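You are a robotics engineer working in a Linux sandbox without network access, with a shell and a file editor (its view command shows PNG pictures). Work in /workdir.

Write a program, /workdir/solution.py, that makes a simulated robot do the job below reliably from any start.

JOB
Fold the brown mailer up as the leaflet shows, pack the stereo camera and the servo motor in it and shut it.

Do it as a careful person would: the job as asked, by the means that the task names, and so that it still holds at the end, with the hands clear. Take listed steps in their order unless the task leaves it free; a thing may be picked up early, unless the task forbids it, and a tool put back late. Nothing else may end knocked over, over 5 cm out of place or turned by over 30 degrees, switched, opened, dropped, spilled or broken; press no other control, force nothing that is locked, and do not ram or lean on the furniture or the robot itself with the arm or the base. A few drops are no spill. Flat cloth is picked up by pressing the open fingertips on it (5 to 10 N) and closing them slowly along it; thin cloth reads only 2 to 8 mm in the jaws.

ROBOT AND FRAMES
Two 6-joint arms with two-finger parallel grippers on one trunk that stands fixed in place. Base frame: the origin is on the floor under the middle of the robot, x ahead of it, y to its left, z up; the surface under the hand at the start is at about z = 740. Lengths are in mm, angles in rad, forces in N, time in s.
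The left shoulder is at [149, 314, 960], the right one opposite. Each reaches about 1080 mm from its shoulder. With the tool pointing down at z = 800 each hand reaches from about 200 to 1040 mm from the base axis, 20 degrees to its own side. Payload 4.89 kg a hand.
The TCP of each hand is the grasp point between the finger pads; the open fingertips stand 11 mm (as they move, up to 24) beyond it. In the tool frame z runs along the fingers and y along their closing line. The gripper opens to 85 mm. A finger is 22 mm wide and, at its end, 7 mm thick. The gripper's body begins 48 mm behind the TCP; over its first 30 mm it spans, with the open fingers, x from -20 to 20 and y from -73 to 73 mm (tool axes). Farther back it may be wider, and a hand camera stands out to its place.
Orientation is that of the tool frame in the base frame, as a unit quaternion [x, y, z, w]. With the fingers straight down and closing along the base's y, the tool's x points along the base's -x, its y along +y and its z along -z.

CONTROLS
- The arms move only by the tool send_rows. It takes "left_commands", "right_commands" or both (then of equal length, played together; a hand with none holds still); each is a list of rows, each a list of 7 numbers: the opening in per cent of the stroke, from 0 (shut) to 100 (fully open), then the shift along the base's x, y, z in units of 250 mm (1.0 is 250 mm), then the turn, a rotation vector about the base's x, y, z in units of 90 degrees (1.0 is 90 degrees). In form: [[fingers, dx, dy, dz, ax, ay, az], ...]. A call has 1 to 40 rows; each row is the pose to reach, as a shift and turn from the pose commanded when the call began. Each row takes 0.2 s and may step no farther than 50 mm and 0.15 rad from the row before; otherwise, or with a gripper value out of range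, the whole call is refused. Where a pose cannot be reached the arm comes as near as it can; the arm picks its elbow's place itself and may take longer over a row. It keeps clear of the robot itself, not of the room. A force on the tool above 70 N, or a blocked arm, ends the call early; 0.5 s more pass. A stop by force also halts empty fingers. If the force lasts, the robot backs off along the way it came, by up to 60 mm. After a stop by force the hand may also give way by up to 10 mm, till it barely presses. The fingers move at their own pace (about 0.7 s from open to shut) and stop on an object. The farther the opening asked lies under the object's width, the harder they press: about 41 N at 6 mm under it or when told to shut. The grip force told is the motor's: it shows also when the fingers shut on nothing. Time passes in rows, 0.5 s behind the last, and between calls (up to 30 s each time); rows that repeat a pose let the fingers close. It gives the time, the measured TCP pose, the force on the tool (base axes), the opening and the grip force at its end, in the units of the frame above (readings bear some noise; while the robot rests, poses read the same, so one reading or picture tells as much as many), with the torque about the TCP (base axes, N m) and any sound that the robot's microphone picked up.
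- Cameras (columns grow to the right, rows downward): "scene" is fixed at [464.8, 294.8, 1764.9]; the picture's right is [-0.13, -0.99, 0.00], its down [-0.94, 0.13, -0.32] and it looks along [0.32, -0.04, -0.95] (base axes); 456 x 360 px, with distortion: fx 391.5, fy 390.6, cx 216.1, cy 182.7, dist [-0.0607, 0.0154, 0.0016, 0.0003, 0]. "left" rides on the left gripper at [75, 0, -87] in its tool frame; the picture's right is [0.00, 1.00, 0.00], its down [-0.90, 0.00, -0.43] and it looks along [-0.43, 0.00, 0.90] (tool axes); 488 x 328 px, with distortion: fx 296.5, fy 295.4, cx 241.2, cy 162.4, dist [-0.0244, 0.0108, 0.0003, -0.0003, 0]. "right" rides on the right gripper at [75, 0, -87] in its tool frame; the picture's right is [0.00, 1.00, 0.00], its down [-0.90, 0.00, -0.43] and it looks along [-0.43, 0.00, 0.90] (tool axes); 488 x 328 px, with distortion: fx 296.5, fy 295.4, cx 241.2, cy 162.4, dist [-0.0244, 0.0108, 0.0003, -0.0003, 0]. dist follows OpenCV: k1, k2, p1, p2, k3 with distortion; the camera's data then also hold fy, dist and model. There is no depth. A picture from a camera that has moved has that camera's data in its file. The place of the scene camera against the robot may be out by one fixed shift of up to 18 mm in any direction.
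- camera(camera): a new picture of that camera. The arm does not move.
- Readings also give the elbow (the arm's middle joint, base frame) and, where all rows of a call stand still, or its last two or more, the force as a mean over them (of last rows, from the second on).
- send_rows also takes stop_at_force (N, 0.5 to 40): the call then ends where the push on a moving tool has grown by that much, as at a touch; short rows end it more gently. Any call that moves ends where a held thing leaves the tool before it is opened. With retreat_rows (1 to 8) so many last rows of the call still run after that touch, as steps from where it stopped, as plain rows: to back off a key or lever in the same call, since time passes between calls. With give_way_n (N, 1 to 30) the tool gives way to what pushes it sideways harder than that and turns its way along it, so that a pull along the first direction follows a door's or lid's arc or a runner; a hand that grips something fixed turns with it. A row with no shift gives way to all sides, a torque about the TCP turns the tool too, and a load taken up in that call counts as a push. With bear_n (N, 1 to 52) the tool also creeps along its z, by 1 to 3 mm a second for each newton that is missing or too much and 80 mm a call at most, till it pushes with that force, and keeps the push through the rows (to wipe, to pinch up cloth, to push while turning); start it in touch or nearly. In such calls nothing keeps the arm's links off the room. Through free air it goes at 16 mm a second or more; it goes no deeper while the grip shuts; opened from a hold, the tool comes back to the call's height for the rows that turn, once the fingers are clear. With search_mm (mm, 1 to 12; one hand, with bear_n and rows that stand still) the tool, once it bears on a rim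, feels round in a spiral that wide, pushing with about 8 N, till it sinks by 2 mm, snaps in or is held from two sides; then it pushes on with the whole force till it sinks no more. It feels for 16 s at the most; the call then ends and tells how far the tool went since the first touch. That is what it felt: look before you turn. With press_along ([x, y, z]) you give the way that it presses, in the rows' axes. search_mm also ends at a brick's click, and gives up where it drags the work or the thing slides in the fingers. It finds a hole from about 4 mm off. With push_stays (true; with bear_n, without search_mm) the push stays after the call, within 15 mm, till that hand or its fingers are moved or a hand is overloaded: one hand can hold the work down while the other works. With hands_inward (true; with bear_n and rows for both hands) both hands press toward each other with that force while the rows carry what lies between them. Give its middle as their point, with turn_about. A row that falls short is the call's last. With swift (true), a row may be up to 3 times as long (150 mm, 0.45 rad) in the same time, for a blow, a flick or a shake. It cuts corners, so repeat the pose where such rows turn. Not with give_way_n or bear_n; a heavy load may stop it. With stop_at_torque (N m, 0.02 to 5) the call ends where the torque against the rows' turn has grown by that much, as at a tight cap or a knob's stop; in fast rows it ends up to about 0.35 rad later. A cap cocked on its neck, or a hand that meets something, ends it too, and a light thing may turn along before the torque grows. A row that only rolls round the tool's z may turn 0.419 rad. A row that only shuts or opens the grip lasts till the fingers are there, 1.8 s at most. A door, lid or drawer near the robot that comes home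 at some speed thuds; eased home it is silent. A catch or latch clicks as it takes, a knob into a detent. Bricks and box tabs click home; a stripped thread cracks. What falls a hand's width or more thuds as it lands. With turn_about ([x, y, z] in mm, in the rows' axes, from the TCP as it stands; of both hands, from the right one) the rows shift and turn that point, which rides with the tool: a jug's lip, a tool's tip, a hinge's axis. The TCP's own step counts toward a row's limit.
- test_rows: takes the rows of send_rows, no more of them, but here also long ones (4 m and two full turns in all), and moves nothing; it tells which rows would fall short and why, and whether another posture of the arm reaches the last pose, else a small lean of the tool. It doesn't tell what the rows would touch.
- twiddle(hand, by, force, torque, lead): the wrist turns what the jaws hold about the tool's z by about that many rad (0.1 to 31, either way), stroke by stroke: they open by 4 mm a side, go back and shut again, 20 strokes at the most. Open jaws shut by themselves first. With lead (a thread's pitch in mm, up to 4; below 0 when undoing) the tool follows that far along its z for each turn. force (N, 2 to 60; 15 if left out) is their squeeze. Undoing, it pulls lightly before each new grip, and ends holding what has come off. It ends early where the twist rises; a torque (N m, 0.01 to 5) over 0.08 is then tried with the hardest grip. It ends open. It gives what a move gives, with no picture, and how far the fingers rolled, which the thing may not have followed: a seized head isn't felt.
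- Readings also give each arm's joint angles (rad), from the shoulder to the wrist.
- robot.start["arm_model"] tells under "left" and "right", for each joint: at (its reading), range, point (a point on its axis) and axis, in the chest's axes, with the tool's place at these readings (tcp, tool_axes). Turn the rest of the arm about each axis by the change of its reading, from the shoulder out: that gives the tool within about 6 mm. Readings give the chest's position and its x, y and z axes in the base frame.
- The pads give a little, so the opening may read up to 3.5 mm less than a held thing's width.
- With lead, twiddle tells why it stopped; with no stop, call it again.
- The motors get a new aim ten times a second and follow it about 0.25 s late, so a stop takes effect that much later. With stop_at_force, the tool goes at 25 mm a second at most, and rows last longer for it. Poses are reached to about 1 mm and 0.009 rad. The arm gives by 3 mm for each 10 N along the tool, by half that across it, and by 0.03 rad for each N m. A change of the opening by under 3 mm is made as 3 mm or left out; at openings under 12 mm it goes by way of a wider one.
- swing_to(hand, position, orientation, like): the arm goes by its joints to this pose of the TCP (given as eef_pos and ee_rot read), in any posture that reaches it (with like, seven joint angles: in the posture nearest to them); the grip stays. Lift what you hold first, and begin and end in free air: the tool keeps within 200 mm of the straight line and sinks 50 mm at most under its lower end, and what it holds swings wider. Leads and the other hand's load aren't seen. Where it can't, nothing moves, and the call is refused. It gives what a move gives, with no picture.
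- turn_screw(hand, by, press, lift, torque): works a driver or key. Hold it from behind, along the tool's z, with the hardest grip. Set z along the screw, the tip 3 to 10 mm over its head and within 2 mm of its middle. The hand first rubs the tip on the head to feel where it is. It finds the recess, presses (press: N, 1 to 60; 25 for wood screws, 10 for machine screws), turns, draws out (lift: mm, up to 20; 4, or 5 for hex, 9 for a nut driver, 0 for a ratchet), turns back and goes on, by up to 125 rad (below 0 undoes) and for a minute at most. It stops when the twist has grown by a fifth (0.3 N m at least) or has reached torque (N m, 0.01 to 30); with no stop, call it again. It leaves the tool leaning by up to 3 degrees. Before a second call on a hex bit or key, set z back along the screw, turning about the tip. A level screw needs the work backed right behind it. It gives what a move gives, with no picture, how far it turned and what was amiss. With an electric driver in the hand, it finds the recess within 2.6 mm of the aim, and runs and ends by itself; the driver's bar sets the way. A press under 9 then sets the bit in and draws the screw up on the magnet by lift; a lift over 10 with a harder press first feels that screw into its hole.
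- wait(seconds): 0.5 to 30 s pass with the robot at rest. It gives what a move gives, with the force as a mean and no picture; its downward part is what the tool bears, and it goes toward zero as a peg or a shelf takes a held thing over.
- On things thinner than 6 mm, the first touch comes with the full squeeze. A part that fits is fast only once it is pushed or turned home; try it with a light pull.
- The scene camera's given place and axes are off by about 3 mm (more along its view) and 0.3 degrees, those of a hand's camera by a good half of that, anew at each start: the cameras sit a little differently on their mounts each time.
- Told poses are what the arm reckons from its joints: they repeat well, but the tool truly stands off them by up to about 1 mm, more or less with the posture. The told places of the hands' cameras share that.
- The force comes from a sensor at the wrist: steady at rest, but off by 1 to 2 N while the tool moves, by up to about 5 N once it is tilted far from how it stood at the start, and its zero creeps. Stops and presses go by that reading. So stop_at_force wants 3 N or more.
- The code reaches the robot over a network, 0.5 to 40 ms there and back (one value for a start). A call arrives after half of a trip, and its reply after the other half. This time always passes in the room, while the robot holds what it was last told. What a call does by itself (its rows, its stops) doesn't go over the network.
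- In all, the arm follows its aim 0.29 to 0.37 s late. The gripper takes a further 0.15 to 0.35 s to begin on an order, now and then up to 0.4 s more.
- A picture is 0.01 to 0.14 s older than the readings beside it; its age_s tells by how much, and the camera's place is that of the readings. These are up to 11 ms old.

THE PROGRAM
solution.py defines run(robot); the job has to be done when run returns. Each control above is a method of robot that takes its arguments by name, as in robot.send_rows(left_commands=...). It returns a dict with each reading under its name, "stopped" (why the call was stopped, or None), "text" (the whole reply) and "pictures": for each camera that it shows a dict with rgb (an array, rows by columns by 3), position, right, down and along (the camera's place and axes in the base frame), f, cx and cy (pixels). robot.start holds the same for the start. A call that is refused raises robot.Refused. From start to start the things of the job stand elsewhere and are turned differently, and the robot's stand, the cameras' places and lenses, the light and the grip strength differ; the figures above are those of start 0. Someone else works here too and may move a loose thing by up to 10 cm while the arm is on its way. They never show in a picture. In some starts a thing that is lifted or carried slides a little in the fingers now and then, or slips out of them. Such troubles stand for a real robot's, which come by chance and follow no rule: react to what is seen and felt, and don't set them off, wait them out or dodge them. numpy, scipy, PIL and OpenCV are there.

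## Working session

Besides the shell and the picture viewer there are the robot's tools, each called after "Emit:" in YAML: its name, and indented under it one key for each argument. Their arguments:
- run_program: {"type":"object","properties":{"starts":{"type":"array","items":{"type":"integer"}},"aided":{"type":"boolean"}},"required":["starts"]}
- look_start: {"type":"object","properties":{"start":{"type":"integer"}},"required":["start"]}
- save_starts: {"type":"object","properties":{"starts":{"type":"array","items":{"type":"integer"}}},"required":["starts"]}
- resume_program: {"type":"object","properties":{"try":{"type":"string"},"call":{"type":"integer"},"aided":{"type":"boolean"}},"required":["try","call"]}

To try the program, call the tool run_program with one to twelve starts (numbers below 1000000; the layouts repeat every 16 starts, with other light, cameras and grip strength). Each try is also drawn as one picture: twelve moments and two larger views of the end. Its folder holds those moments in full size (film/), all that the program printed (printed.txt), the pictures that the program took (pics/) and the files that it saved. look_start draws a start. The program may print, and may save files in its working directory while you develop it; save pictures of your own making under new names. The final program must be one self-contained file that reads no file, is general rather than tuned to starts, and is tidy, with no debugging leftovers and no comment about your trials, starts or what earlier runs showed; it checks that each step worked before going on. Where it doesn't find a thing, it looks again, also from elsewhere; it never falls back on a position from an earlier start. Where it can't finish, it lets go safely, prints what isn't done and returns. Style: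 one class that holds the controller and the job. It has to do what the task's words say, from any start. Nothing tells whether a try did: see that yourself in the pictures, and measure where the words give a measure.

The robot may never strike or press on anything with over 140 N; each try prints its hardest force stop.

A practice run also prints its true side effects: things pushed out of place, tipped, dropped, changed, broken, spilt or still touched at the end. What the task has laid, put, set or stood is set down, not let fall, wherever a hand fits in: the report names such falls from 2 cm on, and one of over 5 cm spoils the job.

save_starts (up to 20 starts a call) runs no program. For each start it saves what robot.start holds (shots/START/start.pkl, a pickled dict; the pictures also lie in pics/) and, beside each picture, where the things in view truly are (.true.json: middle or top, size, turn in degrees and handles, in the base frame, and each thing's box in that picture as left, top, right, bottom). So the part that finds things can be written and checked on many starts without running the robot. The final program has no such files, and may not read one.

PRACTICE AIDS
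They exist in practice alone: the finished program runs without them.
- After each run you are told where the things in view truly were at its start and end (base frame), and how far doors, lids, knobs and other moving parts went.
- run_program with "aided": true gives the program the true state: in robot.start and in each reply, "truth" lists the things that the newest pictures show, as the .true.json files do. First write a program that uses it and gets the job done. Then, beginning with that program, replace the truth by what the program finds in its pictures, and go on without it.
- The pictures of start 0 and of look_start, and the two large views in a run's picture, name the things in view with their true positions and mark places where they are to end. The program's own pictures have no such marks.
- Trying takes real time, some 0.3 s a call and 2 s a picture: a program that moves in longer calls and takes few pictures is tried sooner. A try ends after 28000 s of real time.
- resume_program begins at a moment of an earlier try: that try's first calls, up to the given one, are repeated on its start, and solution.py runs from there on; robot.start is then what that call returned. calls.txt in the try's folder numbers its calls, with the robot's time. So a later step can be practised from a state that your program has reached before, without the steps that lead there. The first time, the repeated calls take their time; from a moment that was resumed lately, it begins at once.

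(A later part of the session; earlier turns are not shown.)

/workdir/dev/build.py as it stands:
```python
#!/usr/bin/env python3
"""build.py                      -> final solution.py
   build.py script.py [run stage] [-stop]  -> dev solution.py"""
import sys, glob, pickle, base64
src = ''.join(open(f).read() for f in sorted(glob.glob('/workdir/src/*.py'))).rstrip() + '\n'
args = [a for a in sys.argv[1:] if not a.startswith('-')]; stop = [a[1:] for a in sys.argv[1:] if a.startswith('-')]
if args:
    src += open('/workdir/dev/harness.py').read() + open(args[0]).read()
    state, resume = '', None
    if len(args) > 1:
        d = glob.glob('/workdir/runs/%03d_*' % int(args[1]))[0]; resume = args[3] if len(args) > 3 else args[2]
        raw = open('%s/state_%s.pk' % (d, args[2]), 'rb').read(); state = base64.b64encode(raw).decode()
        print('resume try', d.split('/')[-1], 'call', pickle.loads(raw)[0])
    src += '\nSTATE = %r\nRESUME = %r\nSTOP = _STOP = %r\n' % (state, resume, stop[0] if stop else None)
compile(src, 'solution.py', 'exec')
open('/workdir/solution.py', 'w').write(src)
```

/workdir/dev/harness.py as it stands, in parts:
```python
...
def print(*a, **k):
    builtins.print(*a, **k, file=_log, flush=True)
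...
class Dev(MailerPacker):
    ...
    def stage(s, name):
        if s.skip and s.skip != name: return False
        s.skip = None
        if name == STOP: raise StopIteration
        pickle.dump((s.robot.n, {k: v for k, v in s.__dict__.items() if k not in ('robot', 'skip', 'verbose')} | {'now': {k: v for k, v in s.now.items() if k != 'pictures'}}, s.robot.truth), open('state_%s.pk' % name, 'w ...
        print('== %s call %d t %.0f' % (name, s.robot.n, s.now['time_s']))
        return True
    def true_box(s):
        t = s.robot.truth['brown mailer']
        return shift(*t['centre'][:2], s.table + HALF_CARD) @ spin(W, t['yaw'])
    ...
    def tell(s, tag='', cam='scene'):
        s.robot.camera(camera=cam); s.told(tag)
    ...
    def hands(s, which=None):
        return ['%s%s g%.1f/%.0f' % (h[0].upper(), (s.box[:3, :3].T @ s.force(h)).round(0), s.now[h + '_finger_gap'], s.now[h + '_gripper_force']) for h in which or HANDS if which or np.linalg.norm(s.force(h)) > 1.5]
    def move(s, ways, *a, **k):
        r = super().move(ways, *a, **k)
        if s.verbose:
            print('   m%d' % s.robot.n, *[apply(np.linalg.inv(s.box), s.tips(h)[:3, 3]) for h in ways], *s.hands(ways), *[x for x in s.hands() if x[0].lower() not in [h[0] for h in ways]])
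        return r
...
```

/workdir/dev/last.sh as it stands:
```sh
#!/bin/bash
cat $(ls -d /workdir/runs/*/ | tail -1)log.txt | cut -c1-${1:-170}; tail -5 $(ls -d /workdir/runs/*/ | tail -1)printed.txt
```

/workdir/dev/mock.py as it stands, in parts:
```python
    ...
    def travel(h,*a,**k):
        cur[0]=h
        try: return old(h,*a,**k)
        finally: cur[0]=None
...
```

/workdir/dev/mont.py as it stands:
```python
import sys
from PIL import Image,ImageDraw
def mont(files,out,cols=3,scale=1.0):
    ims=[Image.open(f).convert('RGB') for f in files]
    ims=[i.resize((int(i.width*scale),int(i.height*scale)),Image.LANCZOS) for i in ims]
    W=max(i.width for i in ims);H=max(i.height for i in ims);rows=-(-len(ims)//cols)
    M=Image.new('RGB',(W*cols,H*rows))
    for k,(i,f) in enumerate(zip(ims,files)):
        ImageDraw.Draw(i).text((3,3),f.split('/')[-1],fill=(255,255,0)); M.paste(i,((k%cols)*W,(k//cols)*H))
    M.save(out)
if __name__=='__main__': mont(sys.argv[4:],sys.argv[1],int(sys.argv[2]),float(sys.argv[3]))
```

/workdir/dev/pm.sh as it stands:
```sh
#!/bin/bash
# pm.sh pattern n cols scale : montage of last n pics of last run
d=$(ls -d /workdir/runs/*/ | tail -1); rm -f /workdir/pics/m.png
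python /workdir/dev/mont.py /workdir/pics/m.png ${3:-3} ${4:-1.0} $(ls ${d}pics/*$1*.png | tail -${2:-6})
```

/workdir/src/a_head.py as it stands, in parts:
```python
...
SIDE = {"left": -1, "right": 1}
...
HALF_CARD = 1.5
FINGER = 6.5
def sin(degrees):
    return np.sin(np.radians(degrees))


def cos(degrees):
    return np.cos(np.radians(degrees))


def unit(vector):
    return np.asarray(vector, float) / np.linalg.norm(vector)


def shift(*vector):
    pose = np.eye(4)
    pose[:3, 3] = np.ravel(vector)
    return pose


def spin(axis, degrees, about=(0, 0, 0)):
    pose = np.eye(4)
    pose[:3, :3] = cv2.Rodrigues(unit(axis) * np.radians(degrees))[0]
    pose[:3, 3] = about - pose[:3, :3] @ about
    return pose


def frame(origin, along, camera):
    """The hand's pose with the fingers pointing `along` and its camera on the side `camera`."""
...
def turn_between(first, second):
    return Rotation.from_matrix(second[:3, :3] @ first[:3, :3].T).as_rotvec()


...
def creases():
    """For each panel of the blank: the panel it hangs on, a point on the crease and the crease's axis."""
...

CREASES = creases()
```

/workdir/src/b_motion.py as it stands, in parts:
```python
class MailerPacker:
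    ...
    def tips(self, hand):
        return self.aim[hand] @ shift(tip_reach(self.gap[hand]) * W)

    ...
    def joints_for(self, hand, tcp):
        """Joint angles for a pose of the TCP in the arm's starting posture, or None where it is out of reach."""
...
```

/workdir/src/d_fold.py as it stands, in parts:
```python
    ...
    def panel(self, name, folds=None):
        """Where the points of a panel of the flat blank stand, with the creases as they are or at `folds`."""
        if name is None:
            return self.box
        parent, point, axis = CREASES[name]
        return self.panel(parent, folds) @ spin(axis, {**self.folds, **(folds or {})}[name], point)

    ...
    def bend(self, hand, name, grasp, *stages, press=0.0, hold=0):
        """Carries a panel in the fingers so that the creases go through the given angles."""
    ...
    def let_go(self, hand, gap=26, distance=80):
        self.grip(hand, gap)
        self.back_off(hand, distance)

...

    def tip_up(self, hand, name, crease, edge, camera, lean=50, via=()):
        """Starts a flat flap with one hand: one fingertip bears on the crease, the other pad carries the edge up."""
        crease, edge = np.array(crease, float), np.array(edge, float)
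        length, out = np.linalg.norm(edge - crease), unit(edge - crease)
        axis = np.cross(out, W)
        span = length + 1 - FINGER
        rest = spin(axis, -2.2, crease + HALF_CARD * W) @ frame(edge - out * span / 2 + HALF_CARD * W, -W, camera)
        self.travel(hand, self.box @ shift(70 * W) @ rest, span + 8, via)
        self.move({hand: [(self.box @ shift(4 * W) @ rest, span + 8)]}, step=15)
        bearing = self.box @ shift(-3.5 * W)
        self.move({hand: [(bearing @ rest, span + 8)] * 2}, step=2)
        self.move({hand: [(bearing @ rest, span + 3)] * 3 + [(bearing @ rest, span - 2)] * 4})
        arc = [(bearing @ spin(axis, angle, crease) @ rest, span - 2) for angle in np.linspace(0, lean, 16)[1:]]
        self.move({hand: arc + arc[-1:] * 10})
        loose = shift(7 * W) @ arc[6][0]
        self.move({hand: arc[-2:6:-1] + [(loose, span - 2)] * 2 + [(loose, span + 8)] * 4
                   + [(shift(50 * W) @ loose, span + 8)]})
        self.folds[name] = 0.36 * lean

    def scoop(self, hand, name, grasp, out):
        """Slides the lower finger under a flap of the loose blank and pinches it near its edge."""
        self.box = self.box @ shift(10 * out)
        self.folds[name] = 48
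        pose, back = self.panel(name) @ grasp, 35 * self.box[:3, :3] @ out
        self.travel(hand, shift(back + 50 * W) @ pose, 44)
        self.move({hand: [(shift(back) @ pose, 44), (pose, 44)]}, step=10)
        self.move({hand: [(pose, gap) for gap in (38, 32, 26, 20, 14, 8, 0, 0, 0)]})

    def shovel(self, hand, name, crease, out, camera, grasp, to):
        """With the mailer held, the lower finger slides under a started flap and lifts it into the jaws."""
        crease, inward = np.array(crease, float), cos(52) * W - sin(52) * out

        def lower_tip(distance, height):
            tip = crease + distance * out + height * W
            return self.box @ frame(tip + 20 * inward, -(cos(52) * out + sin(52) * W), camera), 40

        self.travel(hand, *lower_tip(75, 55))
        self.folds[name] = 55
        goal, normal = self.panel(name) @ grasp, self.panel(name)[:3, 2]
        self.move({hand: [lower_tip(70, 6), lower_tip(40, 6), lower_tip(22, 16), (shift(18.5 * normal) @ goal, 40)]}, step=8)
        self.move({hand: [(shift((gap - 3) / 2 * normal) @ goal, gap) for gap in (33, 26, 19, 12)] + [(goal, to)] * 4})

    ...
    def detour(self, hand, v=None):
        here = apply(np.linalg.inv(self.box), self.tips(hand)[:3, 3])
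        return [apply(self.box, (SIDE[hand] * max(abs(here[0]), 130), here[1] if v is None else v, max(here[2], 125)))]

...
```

Emit:
resume_program:
  try: "014_start11"
  call: 9
  aided: true

```text
start 11: the program ran to its end; ended at 53 s after 28 calls; force stops 0; side effects: none; picture: runs/017_start11/film.png
truly, at the start (base frame, mm): brown mailer middle [726.0, 93.0, 741.0], turned -52.0 degrees; stereo camera middle [968.0, -101.0, 750.0], turned -35.0 degrees; brown mailer inside top [730.0, 95.0, 743.0], turned -52.0 degrees; servo motor middle [513.0, 191.0, 749.0], turned 97.0 degrees; brown mailer left inner wall middle [613.0, 236.0, 741.0], turned to 0.0 degrees (shut 90.0, open 0.0); brown mailer left wall top middle [633.0, 211.0, 741.0], turned to 0.0 degrees (shut 90.0, open 0.0); mailer leaflet middle [787.0, -260.0, 873.0], turned 180.0 degrees; stapler arm middle [309.0, -340.0, 781.0], turned to -0.0 degrees (shut 0.0, open 9.0); brown mailer left outer wall middle [653.0, 185.0, 741.0], turned to -0.0 degrees (shut 90.0, open 0.0); brown mailer left front ear middle [595.0, 127.0, 741.0], turned to -0.0 degrees (shut 90.0, open 0.0); brown mailer left back ear middle [723.0, 229.0, 741.0], turned to 0.0 degrees (shut 90.0, open 0.0); stapler middle [310.0, -340.0, 756.0], turned 160.0 degrees; brown mailer right front ear middle [730.0, -44.0, 741.0], turned to -0.0 degrees (shut 90.0, open 0.0); brown mailer left lid wing middle [795.0, 273.0, 741.0], turned to 0.0 degrees (shut 90.0, open 0.0); brown mailer front wall middle [661.0, 41.0, 741.0], turned to 0.0 degrees (shut 90.0, open 0.0); wiring chart middle [790.0, -466.0, 880.0], turned 0.0 degrees
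truly, at the end (base frame, mm): brown mailer middle [728.0, 92.0, 742.0], turned -52.0 degrees; stereo camera middle [968.0, -101.0, 750.0], turned -35.0 degrees; brown mailer inside top [731.0, 95.0, 743.0], turned -52.0 degrees; servo motor middle [245.0, 10.0, 749.0], turned 180.0 degrees; brown mailer left inner wall middle [614.0, 235.0, 747.0], turned to 11.9 degrees (shut 90.0, open 0.0); brown mailer left wall top middle [634.0, 210.0, 742.0], turned to -0.1 degrees (shut 90.0, open 0.0); brown mailer left outer wall middle [654.0, 185.0, 742.0], turned to -0.0 degrees (shut 90.0, open 0.0); brown mailer left front ear middle [596.0, 126.0, 742.0], turned to 0.2 degrees (shut 90.0, open 0.0); brown mailer left back ear middle [725.0, 228.0, 742.0], turned to 0.0 degrees (shut 90.0, open 0.0); brown mailer left lid wing middle [797.0, 272.0, 742.0], turned to 0.0 degrees (shut 90.0, open 0.0); brown mailer front wall middle [663.0, 40.0, 742.0], turned to 0.0 degrees (shut 90.0, open 0.0); brown mailer back wall middle [793.0, 144.0, 742.0], turned to -0.0 degrees (shut 90.0, open 0.0); brown mailer lid middle [857.0, 195.0, 742.0], turned to 0.0 degrees (shut 90.0, open 0.0); brown mailer right outer wall middle [801.0, 0.0, 742.0], turned to 0.2 degrees (shut 90.0, open 0.0); brown mailer right front ear middle [731.0, -44.0, 742.0], turned to 0.1 degrees (shut 90.0, open 0.0); brown mailer right back ear middle [860.0, 58.0, 742.0], turned to 0.0 degrees (shut 90.0, open 0.0)
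truly, parts that move: brown mailer left inner wall turns from 90 (shut) to 0 (open) degrees: 0 at the start, 0 to 34.2 on the way, 11.9 at the end; brown mailer left wall top turns from 90 (shut) to 0 (open) degrees: 0 at the start, -0.7 to 0.3 on the way, -0.1 at the end; stapler arm turns from 0 (shut) to 9 (open) degrees: -0 at the start, -0 to -0 on the way, -0 at the end; brown mailer left outer wall turns from 90 (shut) to 0 (open) degrees: -0 at the start, -0.1 to 0.1 on the way, -0 at the end; brown mailer left front ear turns from 90 (shut) to 0 (open) degrees: -0 at the start, -0 to 0.2 on the way, 0.2 at the end; brown mailer left back ear turns from 90 (shut) to 0 (open) degrees: 0 at the start, 0 to 0 on the way, 0 at the end; brown mailer right front ear turns from 90 (shut) to 0 (open) degrees: -0 at the start, -0 to 0.1 on the way, 0.1 at the end; brown mailer left lid wing turns from 90 (shut) to 0 (open) degrees: 0 at the start, 0 to 0 on the way, 0 at the end
```

```bash
cd /workdir; dev/last.sh 220; dev/pm.sh left 16 4 0.8
```

```text
== tip call 9 t 18
['L[-5. -2. 16.] g60.8/4']
  T shut  | d [1.2 1.6] 0 z742 tilt0  L[-3. -4. 17.] g50.4/6
  T 4 f2 | d [1.2 1.6] 0 z742 tilt0  L[-2. -4. 13.] g51.2/8
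  T 8 f6 | d [1.2 1.6] 1 z742 tilt0  L[-2. -4. 14.] g51.5/9
   [19] stopped in row 3 (left hand): the held thing left the tool; the commanded pose is now the measured one
  T 14  | d [1.2 1.6] 1 z742 tilt0  L[-1. -1.  2.] g48.4/0
  T after  | d [1.2 1.6] 1 z742 tilt0 
['L[-2. -7. 27.] g61.6/10']
  T shut  | d [0. 0.] 0 z742 tilt0  L[-10.  -5.  29.] g50.7/19
  T 4 li3 | d [0. 0.] 0 z742 tilt0  L[-5. -3. 24.] g50.7/19
  T 10 li9 | d [ 0.8 -0.6] -1 z742 tilt0  L[-9. -3. 26.] g50.7/19
  T 20 li19 | d [ 0.8 -0.6] -1 z742 tilt0  L[-11.  -0.  29.] g50.4/19
  T 35 li34 | d [1.4 0.1] -1 z742 tilt0  L[-9. -1. 31.] g51.5/20
  T after li11 | d [ 0.8 -0.6] -1 z742 tilt0  L[-0.  2.  0.] g59.9/0
== end call 37 t 53
```

View /workdir/pics/m.png

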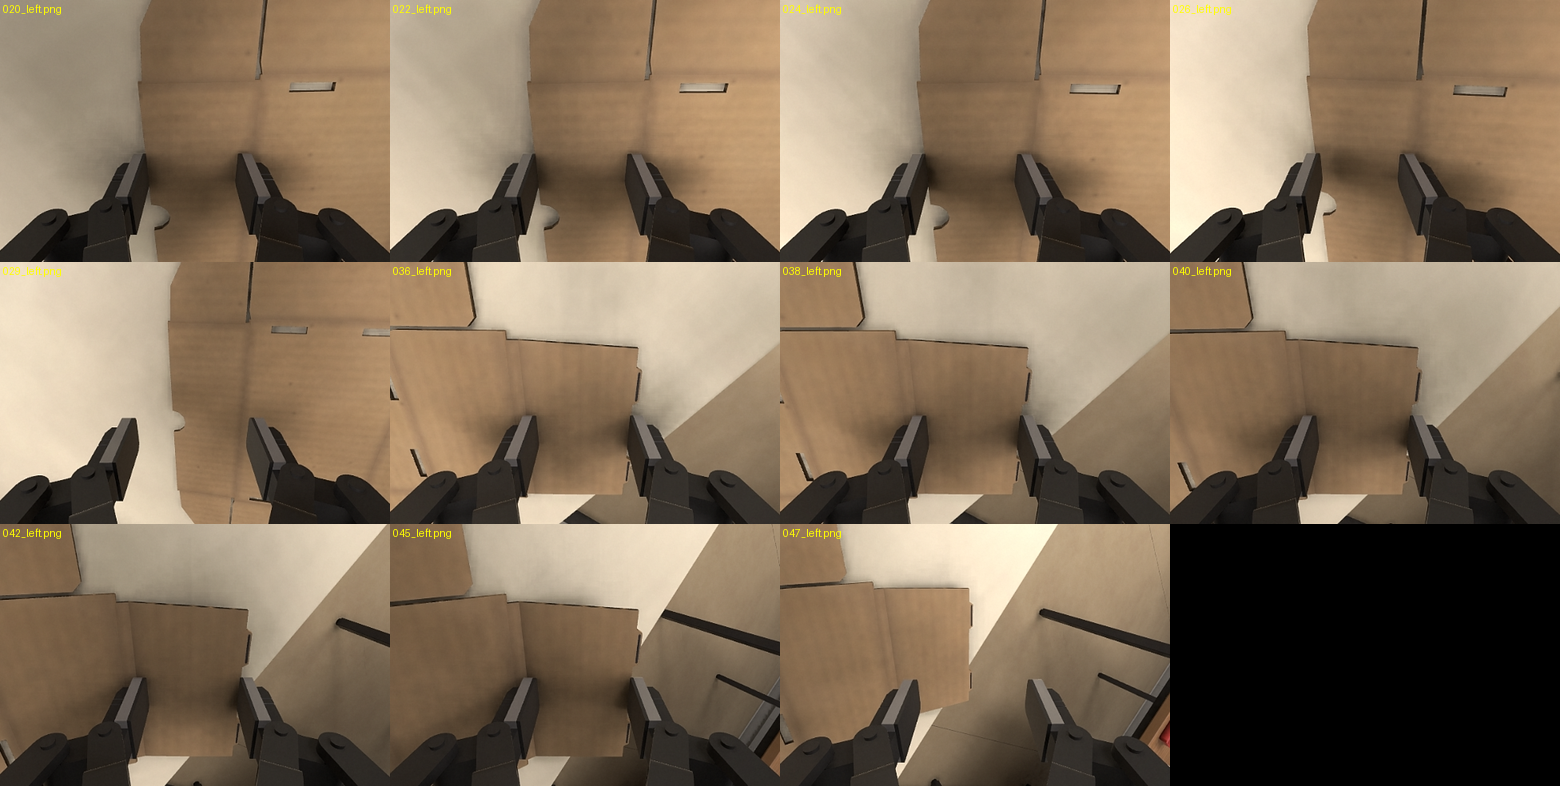

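```bash
cd /workdir; python - <<'E'
import re
s=open('src/d_fold.py').read()
a=s.index('    def tip_up('); e=s.index('    def scoop(')
s=s[:a]+'''    def tip_up(self, hand, name, crease, edge, camera, angle=55, via=()):
        """Starts a flat flap with one hand: one fingertip bears behind the crease, the other pad carries the edge up."""
        crease, edge = np.array(crease, float), np.array(edge, float)
        length, out = np.linalg.norm(edge - crease), unit(edge - crease)
        axis, heel = np.cross(out, W), crease - 6 * out

        def straddle(fold, height, slack):
            line = crease + length * (cos(fold) * out + sin(fold) * W) - heel
            span = np.linalg.norm(line) - FINGER
            lean = np.degrees(np.arctan2(line @ W, line @ out)) - 2.2
            flat = frame(heel + (FINGER + span / 2) * out + HALF_CARD * W, -W, camera)
            return self.box @ shift(height * W) @ spin(axis, lean, heel + HALF_CARD * W) @ flat, span + slack

        self.travel(hand, *straddle(0, 70, 9), via)
        self.move({hand: [straddle(0, 4, 9)]}, step=15)
        self.move({hand: [straddle(0, -13, 9)] * 2}, step=4)
        self.move({hand: [straddle(0, -13, slack) for slack in (4, 0, -4, -9, -9, -9, -9)]})
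        arc = [straddle(fold, -13, -9) for fold in (2, 4, *np.linspace(7, angle, 13))]
        self.move({hand: arc + arc[-1:] * 10})
        self.move({hand: [straddle(fold, -13, -9) for fold in np.linspace(angle, 22, 6)[1:]]
                   + [straddle(22, -8, 12)] * 3 + [straddle(22, 6, 12)] * 2 + [straddle(22, 55, 12)]})
        self.folds[name] = 0.38 * angle

'''+s[e:]
open('src/d_fold.py','w').write(s)
E
dev/build.py dev/s1.py 14 tip
```

```text
resume try 014_start11 call 9
```

Emit:
resume_program:
  try: "014_start11"
  call: 9
  aided: true

```text
start 11: the program ran to its end; ended at 58 s after 19 calls; force stops 0; side effects: none; picture: runs/018_start11/film.png
truly, at the start (base frame, mm): brown mailer middle [726.0, 93.0, 741.0], turned -52.0 degrees; stereo camera middle [968.0, -101.0, 750.0], turned -35.0 degrees; brown mailer inside top [730.0, 95.0, 743.0], turned -52.0 degrees; servo motor middle [513.0, 191.0, 749.0], turned 97.0 degrees; brown mailer left inner wall middle [613.0, 236.0, 741.0], turned to 0.0 degrees (shut 90.0, open 0.0); brown mailer left wall top middle [633.0, 211.0, 741.0], turned to 0.0 degrees (shut 90.0, open 0.0); mailer leaflet middle [787.0, -260.0, 873.0], turned 180.0 degrees; stapler arm middle [309.0, -340.0, 781.0], turned to -0.0 degrees (shut 0.0, open 9.0); brown mailer left outer wall middle [653.0, 185.0, 741.0], turned to -0.0 degrees (shut 90.0, open 0.0); brown mailer left front ear middle [595.0, 127.0, 741.0], turned to -0.0 degrees (shut 90.0, open 0.0); brown mailer left back ear middle [723.0, 229.0, 741.0], turned to 0.0 degrees (shut 90.0, open 0.0); stapler middle [310.0, -340.0, 756.0], turned 160.0 degrees; brown mailer right front ear middle [730.0, -44.0, 741.0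], turned to -0.0 degrees (shut 90.0, open 0.0); brown mailer left lid wing middle [795.0, 273.0, 741.0], turned to 0.0 degrees (shut 90.0, open 0.0); brown mailer front wall middle [661.0, 41.0, 741.0], turned to 0.0 degrees (shut 90.0, open 0.0); wiring chart middle [790.0, -466.0, 880.0], turned 0.0 degrees
truly, at the end (base frame, mm): brown mailer middle [733.0, 96.0, 742.0], turned -52.0 degrees; stereo camera middle [968.0, -101.0, 750.0], turned -35.0 degrees; brown mailer inside top [736.0, 98.0, 743.0], turned -52.0 degrees; servo motor middle [245.0, 10.0, 749.0], turned 180.0 degrees; brown mailer front wall middle [667.0, 44.0, 742.0], turned to -0.1 degrees (shut 90.0, open 0.0); brown mailer left front ear middle [601.0, 130.0, 742.0], turned to 0.1 degrees (shut 90.0, open 0.0); brown mailer left outer wall middle [660.0, 189.0, 742.0], turned to 0.0 degrees (shut 90.0, open 0.0); brown mailer left wall top middle [639.0, 214.0, 742.0], turned to -0.1 degrees (shut 90.0, open 0.0); brown mailer left inner wall middle [620.0, 240.0, 742.0], turned to -0.0 degrees (shut 90.0, open 0.0); brown mailer right front ear middle [735.0, -40.0, 742.0], turned to 0.3 degrees (shut 90.0, open 0.0); brown mailer left back ear middle [730.0, 232.0, 742.0], turned to 0.2 degrees (shut 90.0, open 0.0); brown mailer back wall middle [799.0, 148.0, 741.0], turned to 0.0 degrees (shut 90.0, open 0.0); brown mailer right outer wall middle [806.0, 3.0, 742.0], turned to 0.0 degrees (shut 90.0, open 0.0); brown mailer right wall top middle [826.0, -23.0, 742.0], turned to 0.0 degrees (shut 90.0, open 0.0); brown mailer right back ear middle [864.0, 61.0, 742.0], turned to 0.2 degrees (shut 90.0, open 0.0); brown mailer right inner wall middle [846.0, -48.0, 742.0], turned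 to 0.0 degrees (shut 90.0, open 0.0)
truly, parts that move: brown mailer left inner wall turns from 90 (shut) to 0 (open) degrees: 0 at the start, 0 to 0 on the way, -0 at the end; brown mailer left wall top turns from 90 (shut) to 0 (open) degrees: 0 at the start, -0.1 to 0 on the way, -0.1 at the end; stapler arm turns from 0 (shut) to 9 (open) degrees: -0 at the start, -0 to -0 on the way, -0 at the end; brown mailer left outer wall turns from 90 (shut) to 0 (open) degrees: -0 at the start, -0 to 0.2 on the way, 0 at the end; brown mailer left front ear turns from 90 (shut) to 0 (open) degrees: -0 at the start, -0 to 0.1 on the way, 0.1 at the end; brown mailer left back ear turns from 90 (shut) to 0 (open) degrees: 0 at the start, 0 to 0.2 on the way, 0.2 at the end; brown mailer right front ear turns from 90 (shut) to 0 (open) degrees: -0 at the start, -0 to 0.3 on the way, 0.3 at the end; brown mailer left lid wing turns from 90 (shut) to 0 (open) degrees: 0 at the start, 0 to 0 on the way, 0 at the end
```

```bash
cd /workdir; dev/last.sh 220
```

```text
== tip call 9 t 18
   m10 [-35.  -83.5  70.1] L[-0. -1.  0.] g67.2/0
   m11 [-35.  -83.5   4.1] L[ 0. -1.  0.] g66.9/0
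   m12 [-35.  -83.5 -12.9] L[-7. -3. 24.] g72.0/10
   m13 [-35.  -83.5 -12.9] L[-4. -9. 25.] g56.0/23
   [14] stopped in row 9 (left hand): the held thing left the tool; the commanded pose is now the measured one
   m14 [-34.2 -78.2   6.6] L[-1.  0.  2.] g48.4/0
   m15 [-35.  -81.6  67.3] L[-1.  0. -1.] g70.0/0
  T tipped  | d [ 0.4 -9.2] 0 z742 tilt0 
== scoop call 16 t 34
   m17 [ -35.  -107.1   70.1] L[ 3. -0.  1.] g44.0/0
   m18 [-35.  -72.1  20.1] L[ 3. -3.  3.] g44.0/0
   m19 [-35.  -72.1  20.1] L[ 3. -1.  1.] g0.0/20
  T scooped  | d [ 1.9 17.4] 0 z742 tilt0  L[ 3. -1.  1.] g0.0/20
== over call 20 t 43
   m21 [-35.  -25.7  36.2] L[-2.  0. -1.] g0.0/20
  T over  | d [ 1.9 17.4] 0 z742 tilt0  L[-2.  0. -1.] g0.0/20
   m23 [-35.  -79.7  38.1] L[ 3. -1.  1.] g0.0/20
   m24 [-35.  -79.7  38.1] L[ 3. -1.  1.] g16.0/0
  T loose  | d [ 1.9 17.4] 0 z742 tilt0  L[ 3. -1.  1.] g16.0/0
   m26 [-42.  -69.1  22.4] L[ 2. -3.  1.] g0.0/22
   m27 [-42.  -64.1  25. ] L[ 1. -3. -0.] g0.0/20
  T deep  | d [ 1.9 17.4] 0 z742 tilt0  L[ 1. -3. -0.] g0.0/20
== end call 28 t 58
```

```bash
cd /workdir; python - <<'E'
s=open('src/d_fold.py').read()
a=s.index('    def tip_up('); e=s.index('    def scoop(')
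s=s[:a]+'''    def tip_up(self, hand, name, crease, edge, camera, angle=80, via=()):
        """Starts a flat flap with one hand: one fingertip bears behind the crease, the other pad carries the edge up."""
        crease, edge = np.array(crease, float), np.array(edge, float)
        length, out = np.linalg.norm(edge - crease), unit(edge - crease)
        axis, heel = np.cross(out, W), edge - 84 * out

        def straddle(fold, height, slack):
            line = crease + length * (cos(fold) * out + sin(fold) * W) - heel
            span = np.linalg.norm(line) - FINGER
            lean = np.degrees(np.arctan2(line @ W, line @ out)) - 2
            flat = frame(heel + (FINGER + (span + max(slack, 0)) / 2) * out + HALF_CARD * W, -W, camera)
            return self.box @ shift(height * W) @ spin(axis, lean, heel + HALF_CARD * W) @ flat, span + slack

        self.travel(hand, *straddle(0, 70, 7), via)
        self.move({hand: [straddle(0, 4, 7)]}, step=15)
        self.move({hand: [straddle(0, -10, 7)] * 2}, step=4)
        self.move({hand: [straddle(0, -10, slack) for slack in (3, -1, -7, -7, -7, -7)]})
        arc = [straddle(fold, -10, -7) for fold in (2, 4, 7, *np.linspace(11, angle, 15))]
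        self.move({hand: arc + arc[-1:] * 10})
        self.move({hand: [straddle(fold, -10, slack) for fold, slack in zip(np.linspace(angle, 30, 8), (0, 4, 4, 4, 4, 7, 9, 9))]
                   + [straddle(30, 4, 9)] * 2 + [straddle(30, 65, 9)]})
        self.folds[name] = 0.42 * angle

'''+s[e:]
open('src/d_fold.py','w').write(s)
E
cat > dev/s2.py <<'E'
def script(b):
    if b.stage('tip'):
        b.verbose=True
        old=b.move
        def move(ways,**k):
            r=old(ways,**k)
            if len(ways['left'])>20 and b.tips('left')[2,3]<800: b.tell('top','left')
            return r
        b.move=move
        b.tip_up('left','left front ear',(-85,-77,0),(-134.5,-77,0),V); b.tell('after','left'); b.box=b.true_box()
        b.tip_up('left','left back ear',(-85,77,0),(-134.5,77,0),-V); b.tell('after','left'); b.box=b.true_box()
        b.tip_up('left','left inner',(-154,0,0),(-211,0,0),-V,70); b.tell('after','left'); b.box=b.true_box()
        del b.move
E
dev/build.py dev/s2.py 14 tip
```

```text
resume try 014_start11 call 9
```

Emit:
resume_program:
  try: "014_start11"
  call: 9
  aided: true

```text
start 11: the program ran to its end; ended at 75 s after 24 calls; force stops 0; side effects: none; picture: runs/019_start11/film.png
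truly, at the start (base frame, mm): brown mailer middle [726.0, 93.0, 741.0], turned -52.0 degrees; stereo camera middle [968.0, -101.0, 750.0], turned -35.0 degrees; brown mailer inside top [730.0, 95.0, 743.0], turned -52.0 degrees; servo motor middle [513.0, 191.0, 749.0], turned 97.0 degrees; brown mailer left inner wall middle [613.0, 236.0, 741.0], turned to 0.0 degrees (shut 90.0, open 0.0); brown mailer left wall top middle [633.0, 211.0, 741.0], turned to 0.0 degrees (shut 90.0, open 0.0); mailer leaflet middle [787.0, -260.0, 873.0], turned 180.0 degrees; stapler arm middle [309.0, -340.0, 781.0], turned to -0.0 degrees (shut 0.0, open 9.0); brown mailer left outer wall middle [653.0, 185.0, 741.0], turned to -0.0 degrees (shut 90.0, open 0.0); brown mailer left front ear middle [595.0, 127.0, 741.0], turned to -0.0 degrees (shut 90.0, open 0.0); brown mailer left back ear middle [723.0, 229.0, 741.0], turned to 0.0 degrees (shut 90.0, open 0.0); stapler middle [310.0, -340.0, 756.0], turned 160.0 degrees; brown mailer right front ear middle [730.0, -44.0, 741.0], turned to -0.0 degrees (shut 90.0, open 0.0); brown mailer left lid wing middle [795.0, 273.0, 741.0], turned to 0.0 degrees (shut 90.0, open 0.0); brown mailer front wall middle [661.0, 41.0, 741.0], turned to 0.0 degrees (shut 90.0, open 0.0); wiring chart middle [790.0, -466.0, 880.0], turned 0.0 degrees
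truly, at the end (base frame, mm): brown mailer middle [742.0, 74.0, 742.0], turned -52.0 degrees; stereo camera middle [968.0, -101.0, 750.0], turned -35.0 degrees; brown mailer inside top [745.0, 76.0, 743.0], turned -52.0 degrees; servo motor middle [245.0, 10.0, 749.0], turned 180.0 degrees; brown mailer left inner wall middle [629.0, 218.0, 743.0], turned to 3.1 degrees (shut 90.0, open 0.0); brown mailer left wall top middle [649.0, 192.0, 742.0], turned to 0.1 degrees (shut 90.0, open 0.0); brown mailer left outer wall middle [669.0, 166.0, 741.0], turned to -0.0 degrees (shut 90.0, open 0.0); brown mailer left back ear middle [740.0, 209.0, 748.0], turned to 16.2 degrees (shut 90.0, open 0.0); brown mailer left front ear middle [611.0, 108.0, 746.0], turned to 11.5 degrees (shut 90.0, open 0.0); brown mailer left lid wing middle [811.0, 254.0, 742.0], turned to 0.2 degrees (shut 90.0, open 0.0); brown mailer front wall middle [677.0, 22.0, 742.0], turned to 0.1 degrees (shut 90.0, open 0.0); brown mailer back wall middle [808.0, 125.0, 741.0], turned to -0.0 degrees (shut 90.0, open 0.0); brown mailer lid middle [872.0, 176.0, 742.0], turned to 0.0 degrees (shut 90.0, open 0.0); brown mailer right outer wall middle [815.0, -19.0, 742.0], turned to 0.0 degrees (shut 90.0, open 0.0); brown mailer right front ear middle [745.0, -62.0, 742.0], turned to 0.0 degrees (shut 90.0, open 0.0); brown mailer right back ear middle [874.0, 39.0, 742.0], turned to 0.3 degrees (shut 90.0, open 0.0)
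truly, parts that move: brown mailer left inner wall turns from 90 (shut) to 0 (open) degrees: 0 at the start, -0.1 to 3.1 on the way, 3.1 at the end; brown mailer left wall top turns from 90 (shut) to 0 (open) degrees: 0 at the start, 0 to 0.5 on the way, 0.1 at the end; stapler arm turns from 0 (shut) to 9 (open) degrees: -0 at the start, -0 to -0 on the way, -0 at the end; brown mailer left outer wall turns from 90 (shut) to 0 (open) degrees: -0 at the start, -0 to 0.1 on the way, -0 at the end; brown mailer left front ear turns from 90 (shut) to 0 (open) degrees: -0 at the start, -0 to 11.5 on the way, 11.5 at the end; brown mailer left back ear turns from 90 (shut) to 0 (open) degrees: 0 at the start, 0 to 16.2 on the way, 16.2 at the end; brown mailer right front ear turns from 90 (shut) to 0 (open) degrees: -0 at the start, -0 to -0 on the way, 0 at the end; brown mailer left lid wing turns from 90 (shut) to 0 (open) degrees: 0 at the start, 0 to 0.2 on the way, 0.2 at the end
```

```bash
cd /workdir; dev/last.sh 220;  dev/pm.sh left 6 3 0.9
```

```text
== tip call 9 t 18
   m10 [-99.2 -77.   69.8] L[ 0. -1.  1.] g85.1/0
   m11 [-99.2 -77.    3.8] L[ 0. -1.  0.] g85.1/0
   m12 [-99.2 -77.  -10.2] L[-4. -4. 21.] g85.7/2
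   m13 [-95.7 -77.  -10.1] L[-5. -3. 20.] g74.8/13
   m14 [-75.1 -77.   17.5] L[-1.  3.  3.] g53.2/0
  T top lfe11 | d [7.8 0.2] 1 z742 tilt0  L[-1.  3.  3.] g53.2/0
   m16 [-97.1 -77.   79.6] L[0. 1. 0.] g82.9/0
  T after lfe11 | d [ 7.2 -0.5] 0 z742 tilt0 
   m18 [-99.2  77.   69.8] L[-0. -1.  0.] g82.9/0
   m19 [-99.2  77.    3.8] L[ 0. -0.  0.] g82.9/0
   m20 [-99.2  77.  -10.2] L[-3. -5. 19.] g86.0/7
   m21 [-95.7  77.  -10.1] L[-7. -3. 17.] g74.8/13
   [22] stopped in row 16 (left hand): the held thing left the tool; the commanded pose is now the measured one
   m22 [-80.2  77.5  17.2] L[-2.  2.  3.] g58.0/0
  T top lbe16 lfe11 | d [12.6  1.6] 0 z742 tilt0  L[-2.  2.  3.] g58.0/0
   m24 [-97.1  77.   79.6] L[-0.  1.  0.] g84.3/0
  T after lbe16 lfe11 | d [10.6  0.6] 0 z742 tilt0 
   m26 [-175.7    0.    69.8] L[ 0. -0.  0.] g84.3/0
   m27 [-175.7    0.     3.8] L[ 0. -0.  1.] g84.0/0
   m28 [-175.7    0.   -10.2] L[-3. -5. 24.] g85.7/4
   m29 [-172.2    0.   -10.1] L[-10.  -3.  20.] g75.6/14
   m30 [-153.4    0.    19.8] L[-1.  3.  3.] g59.9/0
  T top lbe16 lfe11 li3 | d [9.8 1.2] 0 z741 tilt0  L[-1.  3.  3.] g59.9/0
   m32 [-173.     0.    81.9] L[-0.  1.  0.] g84.3/0
  T after lbe16 lfe11 li3 | d [7.  0.9] 0 z742 tilt0 
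== end call 33 t 75
```

View /workdir/pics/m.png

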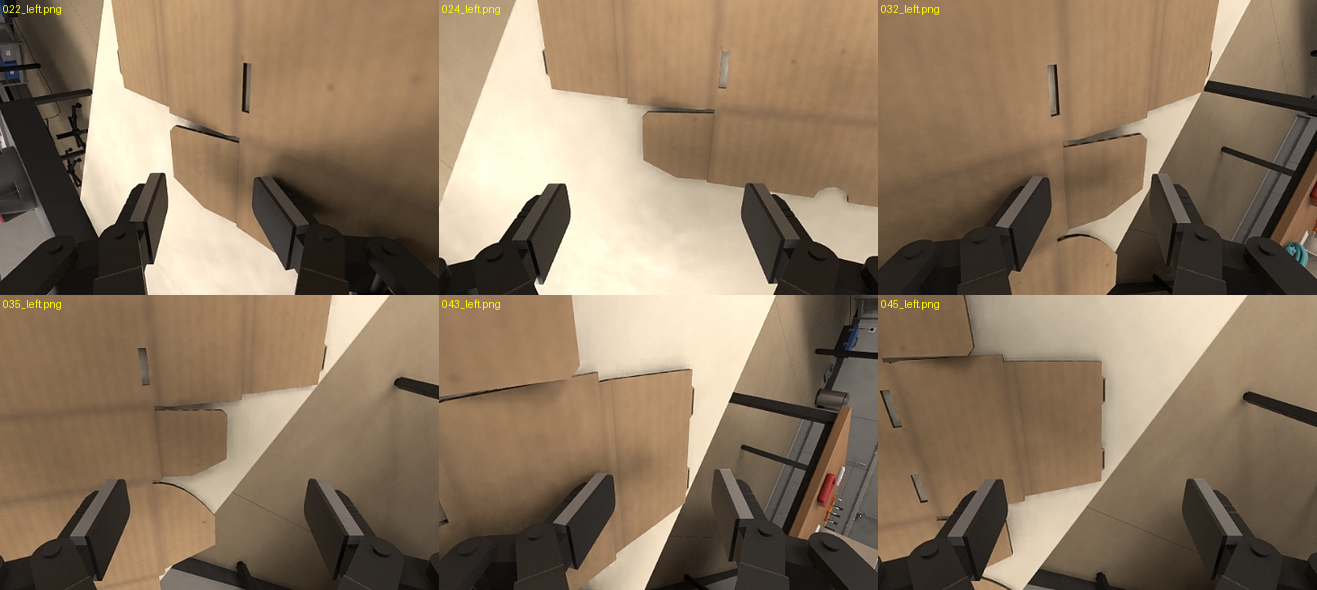

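```bash
cd /workdir; cat > dev/s2.py <<'E'
def tip(self, name, crease, edge, back, depths, squeeze, angles=(25,35,45,55), tilt=2):
    hand='left'; b=self; crease=np.array(crease,float); edge=np.array(edge,float)
    length, out = np.linalg.norm(edge - crease), unit(edge - crease)
    axis, heel = np.cross(out, W), crease - back * out
    def straddle(fold, height, slack):
        line = crease + length * (cos(fold) * out + sin(fold) * W) - heel
        span = np.linalg.norm(line) - FINGER
        lean = np.degrees(np.arctan2(line @ W, line @ out)) - tilt
        flat = frame(heel + (FINGER + (span + max(slack, 0)) / 2) * out + HALF_CARD * W, -W, camera)
        return self.box @ shift(height * W) @ spin(axis, lean, heel + HALF_CARD * W) @ flat, span + slack
    cost=[]
    for camera in (axis,-axis):
        j=b.joints_for(hand,straddle(25,0,0)[0]); cost.append(9 if j is None else abs(j[5]))
    camera=(axis,-axis)[int(np.argmin(cost))]
    d=lambda f:-np.interp(f,(10,55),depths)
    print(name,back,depths,squeeze)
    self.travel(hand, *straddle(0, 70, 7))
    self.move({hand: [straddle(0, 4, 7)]}, step=15)
    self.move({hand: [straddle(0, d(0), 7)] * 2}, step=4)
    self.move({hand: [straddle(0, d(0), slack) for slack in (3, -1, -squeeze, -squeeze, -squeeze, -squeeze)]}); print(b.hands(['left']))
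    last=0
    for angle in angles:
        r=self.move({hand: [straddle(f, d(f), -squeeze) for f in list(np.arange(last+2.5,angle+.1,2.5))+[angle]]}); last=angle
        b.tell(angle,'left')
        if r: break
    self.move({hand: [straddle(fold, d(fold), slack) for fold, slack in zip(np.linspace(last, 22, 6), (-7,-7,-7,-7,4,9))]
               + [straddle(22, 4, 9)] * 2 + [straddle(22, 65, 9)]})
    b.tell('after','left'); b.box=b.true_box()
def script(b):
    if b.stage('tip'):
        b.told=(lambda old: lambda tag: old(tag))(b.told)
        tip(b,'left front ear',(-85,-77,0),(-134.5,-77,0),1,(12,12),9)
        tip(b,'left back ear',(-85,77,0),(-134.5,77,0),1,(8,6),9)
        tip(b,'right front ear',(85,-77,0),(134.5,-77,0),10,(9,7),9)
        tip(b,'right back ear',(85,77,0),(134.5,77,0),18,(8,5),12)
        del b.told
E
dev/build.py dev/s2.py 14 tip
```

```text
resume try 014_start11 call 9
```

Emit:
resume_program:
  try: "014_start11"
  call: 9
  aided: true

```text
start 11: the program ran to its end; ended at 88 s after 50 calls; force stops 0; side effects: none; picture: runs/020_start11/film.png
truly, at the start (base frame, mm): brown mailer middle [726.0, 93.0, 741.0], turned -52.0 degrees; stereo camera middle [968.0, -101.0, 750.0], turned -35.0 degrees; brown mailer inside top [730.0, 95.0, 743.0], turned -52.0 degrees; servo motor middle [513.0, 191.0, 749.0], turned 97.0 degrees; brown mailer left inner wall middle [613.0, 236.0, 741.0], turned to 0.0 degrees (shut 90.0, open 0.0); brown mailer left wall top middle [633.0, 211.0, 741.0], turned to 0.0 degrees (shut 90.0, open 0.0); mailer leaflet middle [787.0, -260.0, 873.0], turned 180.0 degrees; stapler arm middle [309.0, -340.0, 781.0], turned to -0.0 degrees (shut 0.0, open 9.0); brown mailer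 left outer wall middle [653.0, 185.0, 741.0], turned to -0.0 degrees (shut 90.0, open 0.0); brown mailer left front ear middle [595.0, 127.0, 741.0], turned to -0.0 degrees (shut 90.0, open 0.0); brown mailer left back ear middle [723.0, 229.0, 741.0], turned to 0.0 degrees (shut 90.0, open 0.0); stapler middle [310.0, -340.0, 756.0], turned 160.0 degrees; brown mailer right front ear middle [730.0, -44.0, 741.0], turned to -0.0 degrees (shut 90.0, open 0.0); brown mailer left lid wing middle [795.0, 273.0, 741.0], turned to 0.0 degrees (shut 90.0, open 0.0); brown mailer front wall middle [661.0, 41.0, 741.0], turned to 0.0 degrees (shut 90.0, open 0.0); wiring chart middle [790.0, -466.0, 880.0], turned 0.0 degrees
truly, at the end (base frame, mm): brown mailer middle [720.0, 97.0, 742.0], turned -53.0 degrees; stereo camera middle [968.0, -101.0, 750.0], turned -35.0 degrees; brown mailer inside top [724.0, 99.0, 743.0], turned -53.0 degrees; servo motor middle [245.0, 10.0, 749.0], turned 180.0 degrees; brown mailer right back ear middle [851.0, 60.0, 745.0], turned to 8.0 degrees (shut 90.0, open 0.0); brown mailer right outer wall middle [791.0, 3.0, 742.0], turned to 0.0 degrees (shut 90.0, open 0.0); brown mailer right wall top middle [811.0, -24.0, 742.0], turned to -0.0 degrees (shut 90.0, open 0.0); brown mailer right lid wing middle [912.0, 118.0, 742.0], turned to 0.1 degrees (shut 90.0, open 0.0); brown mailer right inner wall middle [831.0, -49.0, 742.0], turned to -0.0 degrees (shut 90.0, open 0.0); brown mailer back wall middle [787.0, 147.0, 742.0], turned to -0.0 degrees (shut 90.0, open 0.0); brown mailer lid middle [853.0, 197.0, 742.0], turned to 0.0 degrees (shut 90.0, open 0.0); brown mailer right front ear middle [720.0, -39.0, 745.0], turned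 to 9.6 degrees (shut 90.0, open 0.0); brown mailer front wall middle [654.0, 47.0, 742.0], turned to 0.0 degrees (shut 90.0, open 0.0); brown mailer tuck flap middle [915.0, 244.0, 742.0], turned to -0.0 degrees (shut 90.0, open 0.0); brown mailer left lid wing middle [794.0, 276.0, 742.0], turned to 0.2 degrees (shut 90.0, open 0.0); brown mailer left outer wall middle [649.0, 191.0, 742.0], turned to 0.0 degrees (shut 90.0, open 0.0)
truly, parts that move: brown mailer left inner wall turns from 90 (shut) to 0 (open) degrees: 0 at the start, 0 to 0 on the way, -0 at the end; brown mailer left wall top turns from 90 (shut) to 0 (open) degrees: 0 at the start, 0 to 0 on the way, -0 at the end; stapler arm turns from 0 (shut) to 9 (open) degrees: -0 at the start, -0 to -0 on the way, -0 at the end; brown mailer left outer wall turns from 90 (shut) to 0 (open) degrees: -0 at the start, -0 to 0.2 on the way, 0 at the end; brown mailer left front ear turns from 90 (shut) to 0 (open) degrees: -0 at the start, -0 to 54.5 on the way, 18.4 at the end; brown mailer left back ear turns from 90 (shut) to 0 (open) degrees: 0 at the start, 0 to 4 on the way, 4 at the end; brown mailer right front ear turns from 90 (shut) to 0 (open) degrees: -0 at the start, -0 to 30.2 on the way, 9.6 at the end; brown mailer left lid wing turns from 90 (shut) to 0 (open) degrees: 0 at the start, 0 to 0.2 on the way, 0.2 at the end
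```

```bash
cd /workdir; dev/last.sh 220
```

```text
== tip call 9 t 18
left front ear 1 (12, 12) 9
['L[-7. -3. 24.] g41.2/20']
  T 25 lfe24 | d [ 2.2 -0.4] 0 z742 tilt0  L[-7.  1. 26.] g40.9/19
  T 35 lfe34 | d [ 2.2 -0.4] 0 z742 tilt0  L[-7.  1. 28.] g42.0/18
  T 45 lfe44 | d [ 2.2 -0.4] 0 z742 tilt0  L[-6.  2. 28.] g41.7/17
  T 55 lfe54 | d [ 2.2 -0.4] 0 z742 tilt0  L[-3.  5. 29.] g41.7/18
  T after lfe18 | d [-4.7 -2.7] -1 z742 tilt0 
left back ear 1 (8, 6) 9
['L[-4.  0. 16.] g37.5/8']
  T 25 lfe18 | d [2.8 0.4] -0 z742 tilt0  L[2. 1. 7.] g34.7/1
   [30] stopped in row 1 (left hand): the held thing left the tool; the commanded pose is now the measured one
  T 35 lfe18 | d [2.8 0.4] -0 z742 tilt0  L[-1.  1.  3.] g34.7/0
  T after lbe4 lfe18 | d [-0.8  0.6] -0 z742 tilt0 
right front ear 10 (9, 7) 9
['L[ 1. -1. 15.] g47.6/12']
  T 25 lfe18 rfe22 | d [-1.4 -0.2] -0 z742 tilt0  L[ 3. -3. 10.] g45.6/6
  T 35 lbe4 lfe18 rfe30 | d [-2.2  0.4] -0 z742 tilt0  L[ 3. -2.  8.] g44.8/5
   [42] stopped in row 4 (left hand): the held thing left the tool; the commanded pose is now the measured one
  T 45 lfe18 rfe9 | d [-2.8 -0.4] -0 z742 tilt0  L[ 1. -3.  2.] g42.0/0
  T after lfe18 rfe9 | d [ 3.6 -0.2] -0 z742 tilt0  L[ 0. -1. -1.] g61.3/0
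right back ear 18 (8, 5) 12
['L[ 5. -0. 12.] g52.9/13']
  T 25 lbe4 rbe20 rfe9 | d [-5.  0.] -0 z742 tilt0  L[ 1. -3.  8.] g50.1/5
  T 35 lbe4 rbe27 rfe9 | d [-6.4 -0.2] -0 z742 tilt0  L[ 3. -3.  6.] g47.9/3
  T 45 lbe4 rbe8 rfe9 | d [-7.2  0.4] -0 z742 tilt0  L[ 0. -3.  2.] g45.1/0
  T 55 lbe4 rbe8 rfe9 | d [-8.6  0.2] -0 z742 tilt0  L[ 1. -3.  1.] g42.0/0
  T after lbe4 rbe8 rfe9 | d [-5.  0.] -0 z742 tilt0 
== end call 59 t 88
```

```bash
cd /workdir
python - <<'E'
s=open('src/d_fold.py').read()
a=s.index('    def tip_up('); e=s.index('    def shovel(')
s=s[:a]+'''    def tip_up(self, hand, name, camera, angle=55, depth=13, via=()):
        """Starts a flat flap with one hand: one fingertip bears on the crease, the other pad carries the edge up."""
        crease, out, length = flap(name)
        axis, heel = np.cross(out, W), crease - 1.5 * out + HALF_CARD * W
        span = length + 1.5 - FINGER

        def straddle(fold, height, slack):
            flat = frame(heel + (FINGER + (span + max(slack, 0)) / 2) * out, -W, camera)
            return self.box @ shift(height * W) @ spin(axis, 0.97 * fold - 2, heel) @ flat, span + slack

        self.travel(hand, *straddle(0, 70, 7), via)
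        self.move({hand: [straddle(0, 4, 7)]}, step=15)
        self.move({hand: [straddle(0, -depth, 7)] * 2}, step=4)
        self.move({hand: [straddle(0, -depth, slack) for slack in (3, -1, -9, -9, -9, -9)]})
        arc = [straddle(fold, -depth, -9) for fold in (2, 4, 7, *np.linspace(10, angle, 12))]
        self.move({hand: arc + arc[-1:] * 10})
        self.move({hand: [straddle(fold, -depth, -9) for fold in np.linspace(angle, 24, 6)[1:]]
                   + [straddle(24, -7, 0), straddle(24, -2, 0), straddle(24, 2, 9), straddle(24, 5, 9), straddle(24, 65, 9)]})
        self.folds[name] = 0.34 * angle

    def scoop(self, hand, name, camera):
        """Slides the lower finger under a started flap of the loose blank and pinches it by its edge."""
        crease, out, length = flap(name)
        edge = crease + length * (cos(self.folds[name]) * out + sin(self.folds[name]) * W)
        up, inward = cos(43) * out + sin(43) * W, cos(43) * W - sin(43) * out

        def jaws(ahead, height, gap):
            return self.box @ frame(edge - ahead * out + height * W - 11 * up + (gap / 2 - 1.5) * inward, -up, camera), gap

        self.travel(hand, *jaws(-25, 60, 24))
        self.move({hand: [jaws(-25, 0, 24), jaws(0, -1, 24)]}, step=8)
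        self.move({hand: [jaws(0, 3, 24), jaws(0, 7, 17), jaws(0, 11, 10)] + [jaws(0, 14, 0)] * 4})
        self.box = self.box @ shift(length * (cos(self.folds[name]) - cos(43)) * out)
        self.folds[name] = 43
        grasp = frame(crease + (length - 11) * out, -out, camera)
        self.bend(hand, name, grasp, {name: 43})
        return grasp

'''+s[e:]
open('src/d_fold.py','w').write(s)
s=open('src/a_head.py').read()
s=s.replace('''CREASES = creases()
''','''CREASES = creases()


def flap(name):
    """Where a flap is best started: a point on its crease, the way to its edge and how far that is."""
    if name == "front":
        return np.array([-35.0, -54, 0]), -V, 58.5
    side, kind = name.split(" ", 1)
    u, v, length = {"back ear": (85, 77, 49.5), "inner": (154, 0, 57), "wing": (77, 177, 49.5)}[kind]
    return np.array([SIDE[side] * u, v, 0.0]), SIDE[side] * U, length
''')
open('src/a_head.py','w').write(s)
E
cat > dev/s1.py <<'E'
def script(b):
    spot = shift(470, 90, 741.5) @ spin(W, -90)
    if b.stage('tip'):
        b.verbose = True
        b.tip_up('left', "left inner", -V); b.tell('tipped','left'); b.box=b.true_box()
    if b.stage('scoop'):
        b.verbose = True
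        b.g=b.scoop('left', "left inner", -V); b.tell('scooped','left')
    if b.stage('slide'):
        b.verbose = True
        b.bend('left','left inner',b.g,{'left inner':75}); b.tell('up','left')
        start=b.box; way=[]; rot=turn_between(start,spot)
        for p in np.linspace(0,1,30)[1:]:
            b.box=shift(start[:3,3]+p*(spot-start)[:3,3])@spin(W,np.degrees(rot[2])*p)@shift(-start[:3,3])@start
            way.append((b.panel('left inner')@b.g,0))
        b.move({'left':way}); b.tell('slid','left')
        b.bend('left','left inner',b.g,{'left inner':43}); b.let_go('left',20); b.tell('left'); b.box=b.true_box()
    if b.stage('front'):
        b.verbose = True
        b.tip_up('left', "front", -U, 50, 16, via=b.detour('left')); b.tell('tipped','left'); b.box=b.true_box()
E
dev/build.py dev/s1.py 14 tip
```

```text
resume try 014_start11 call 9
```

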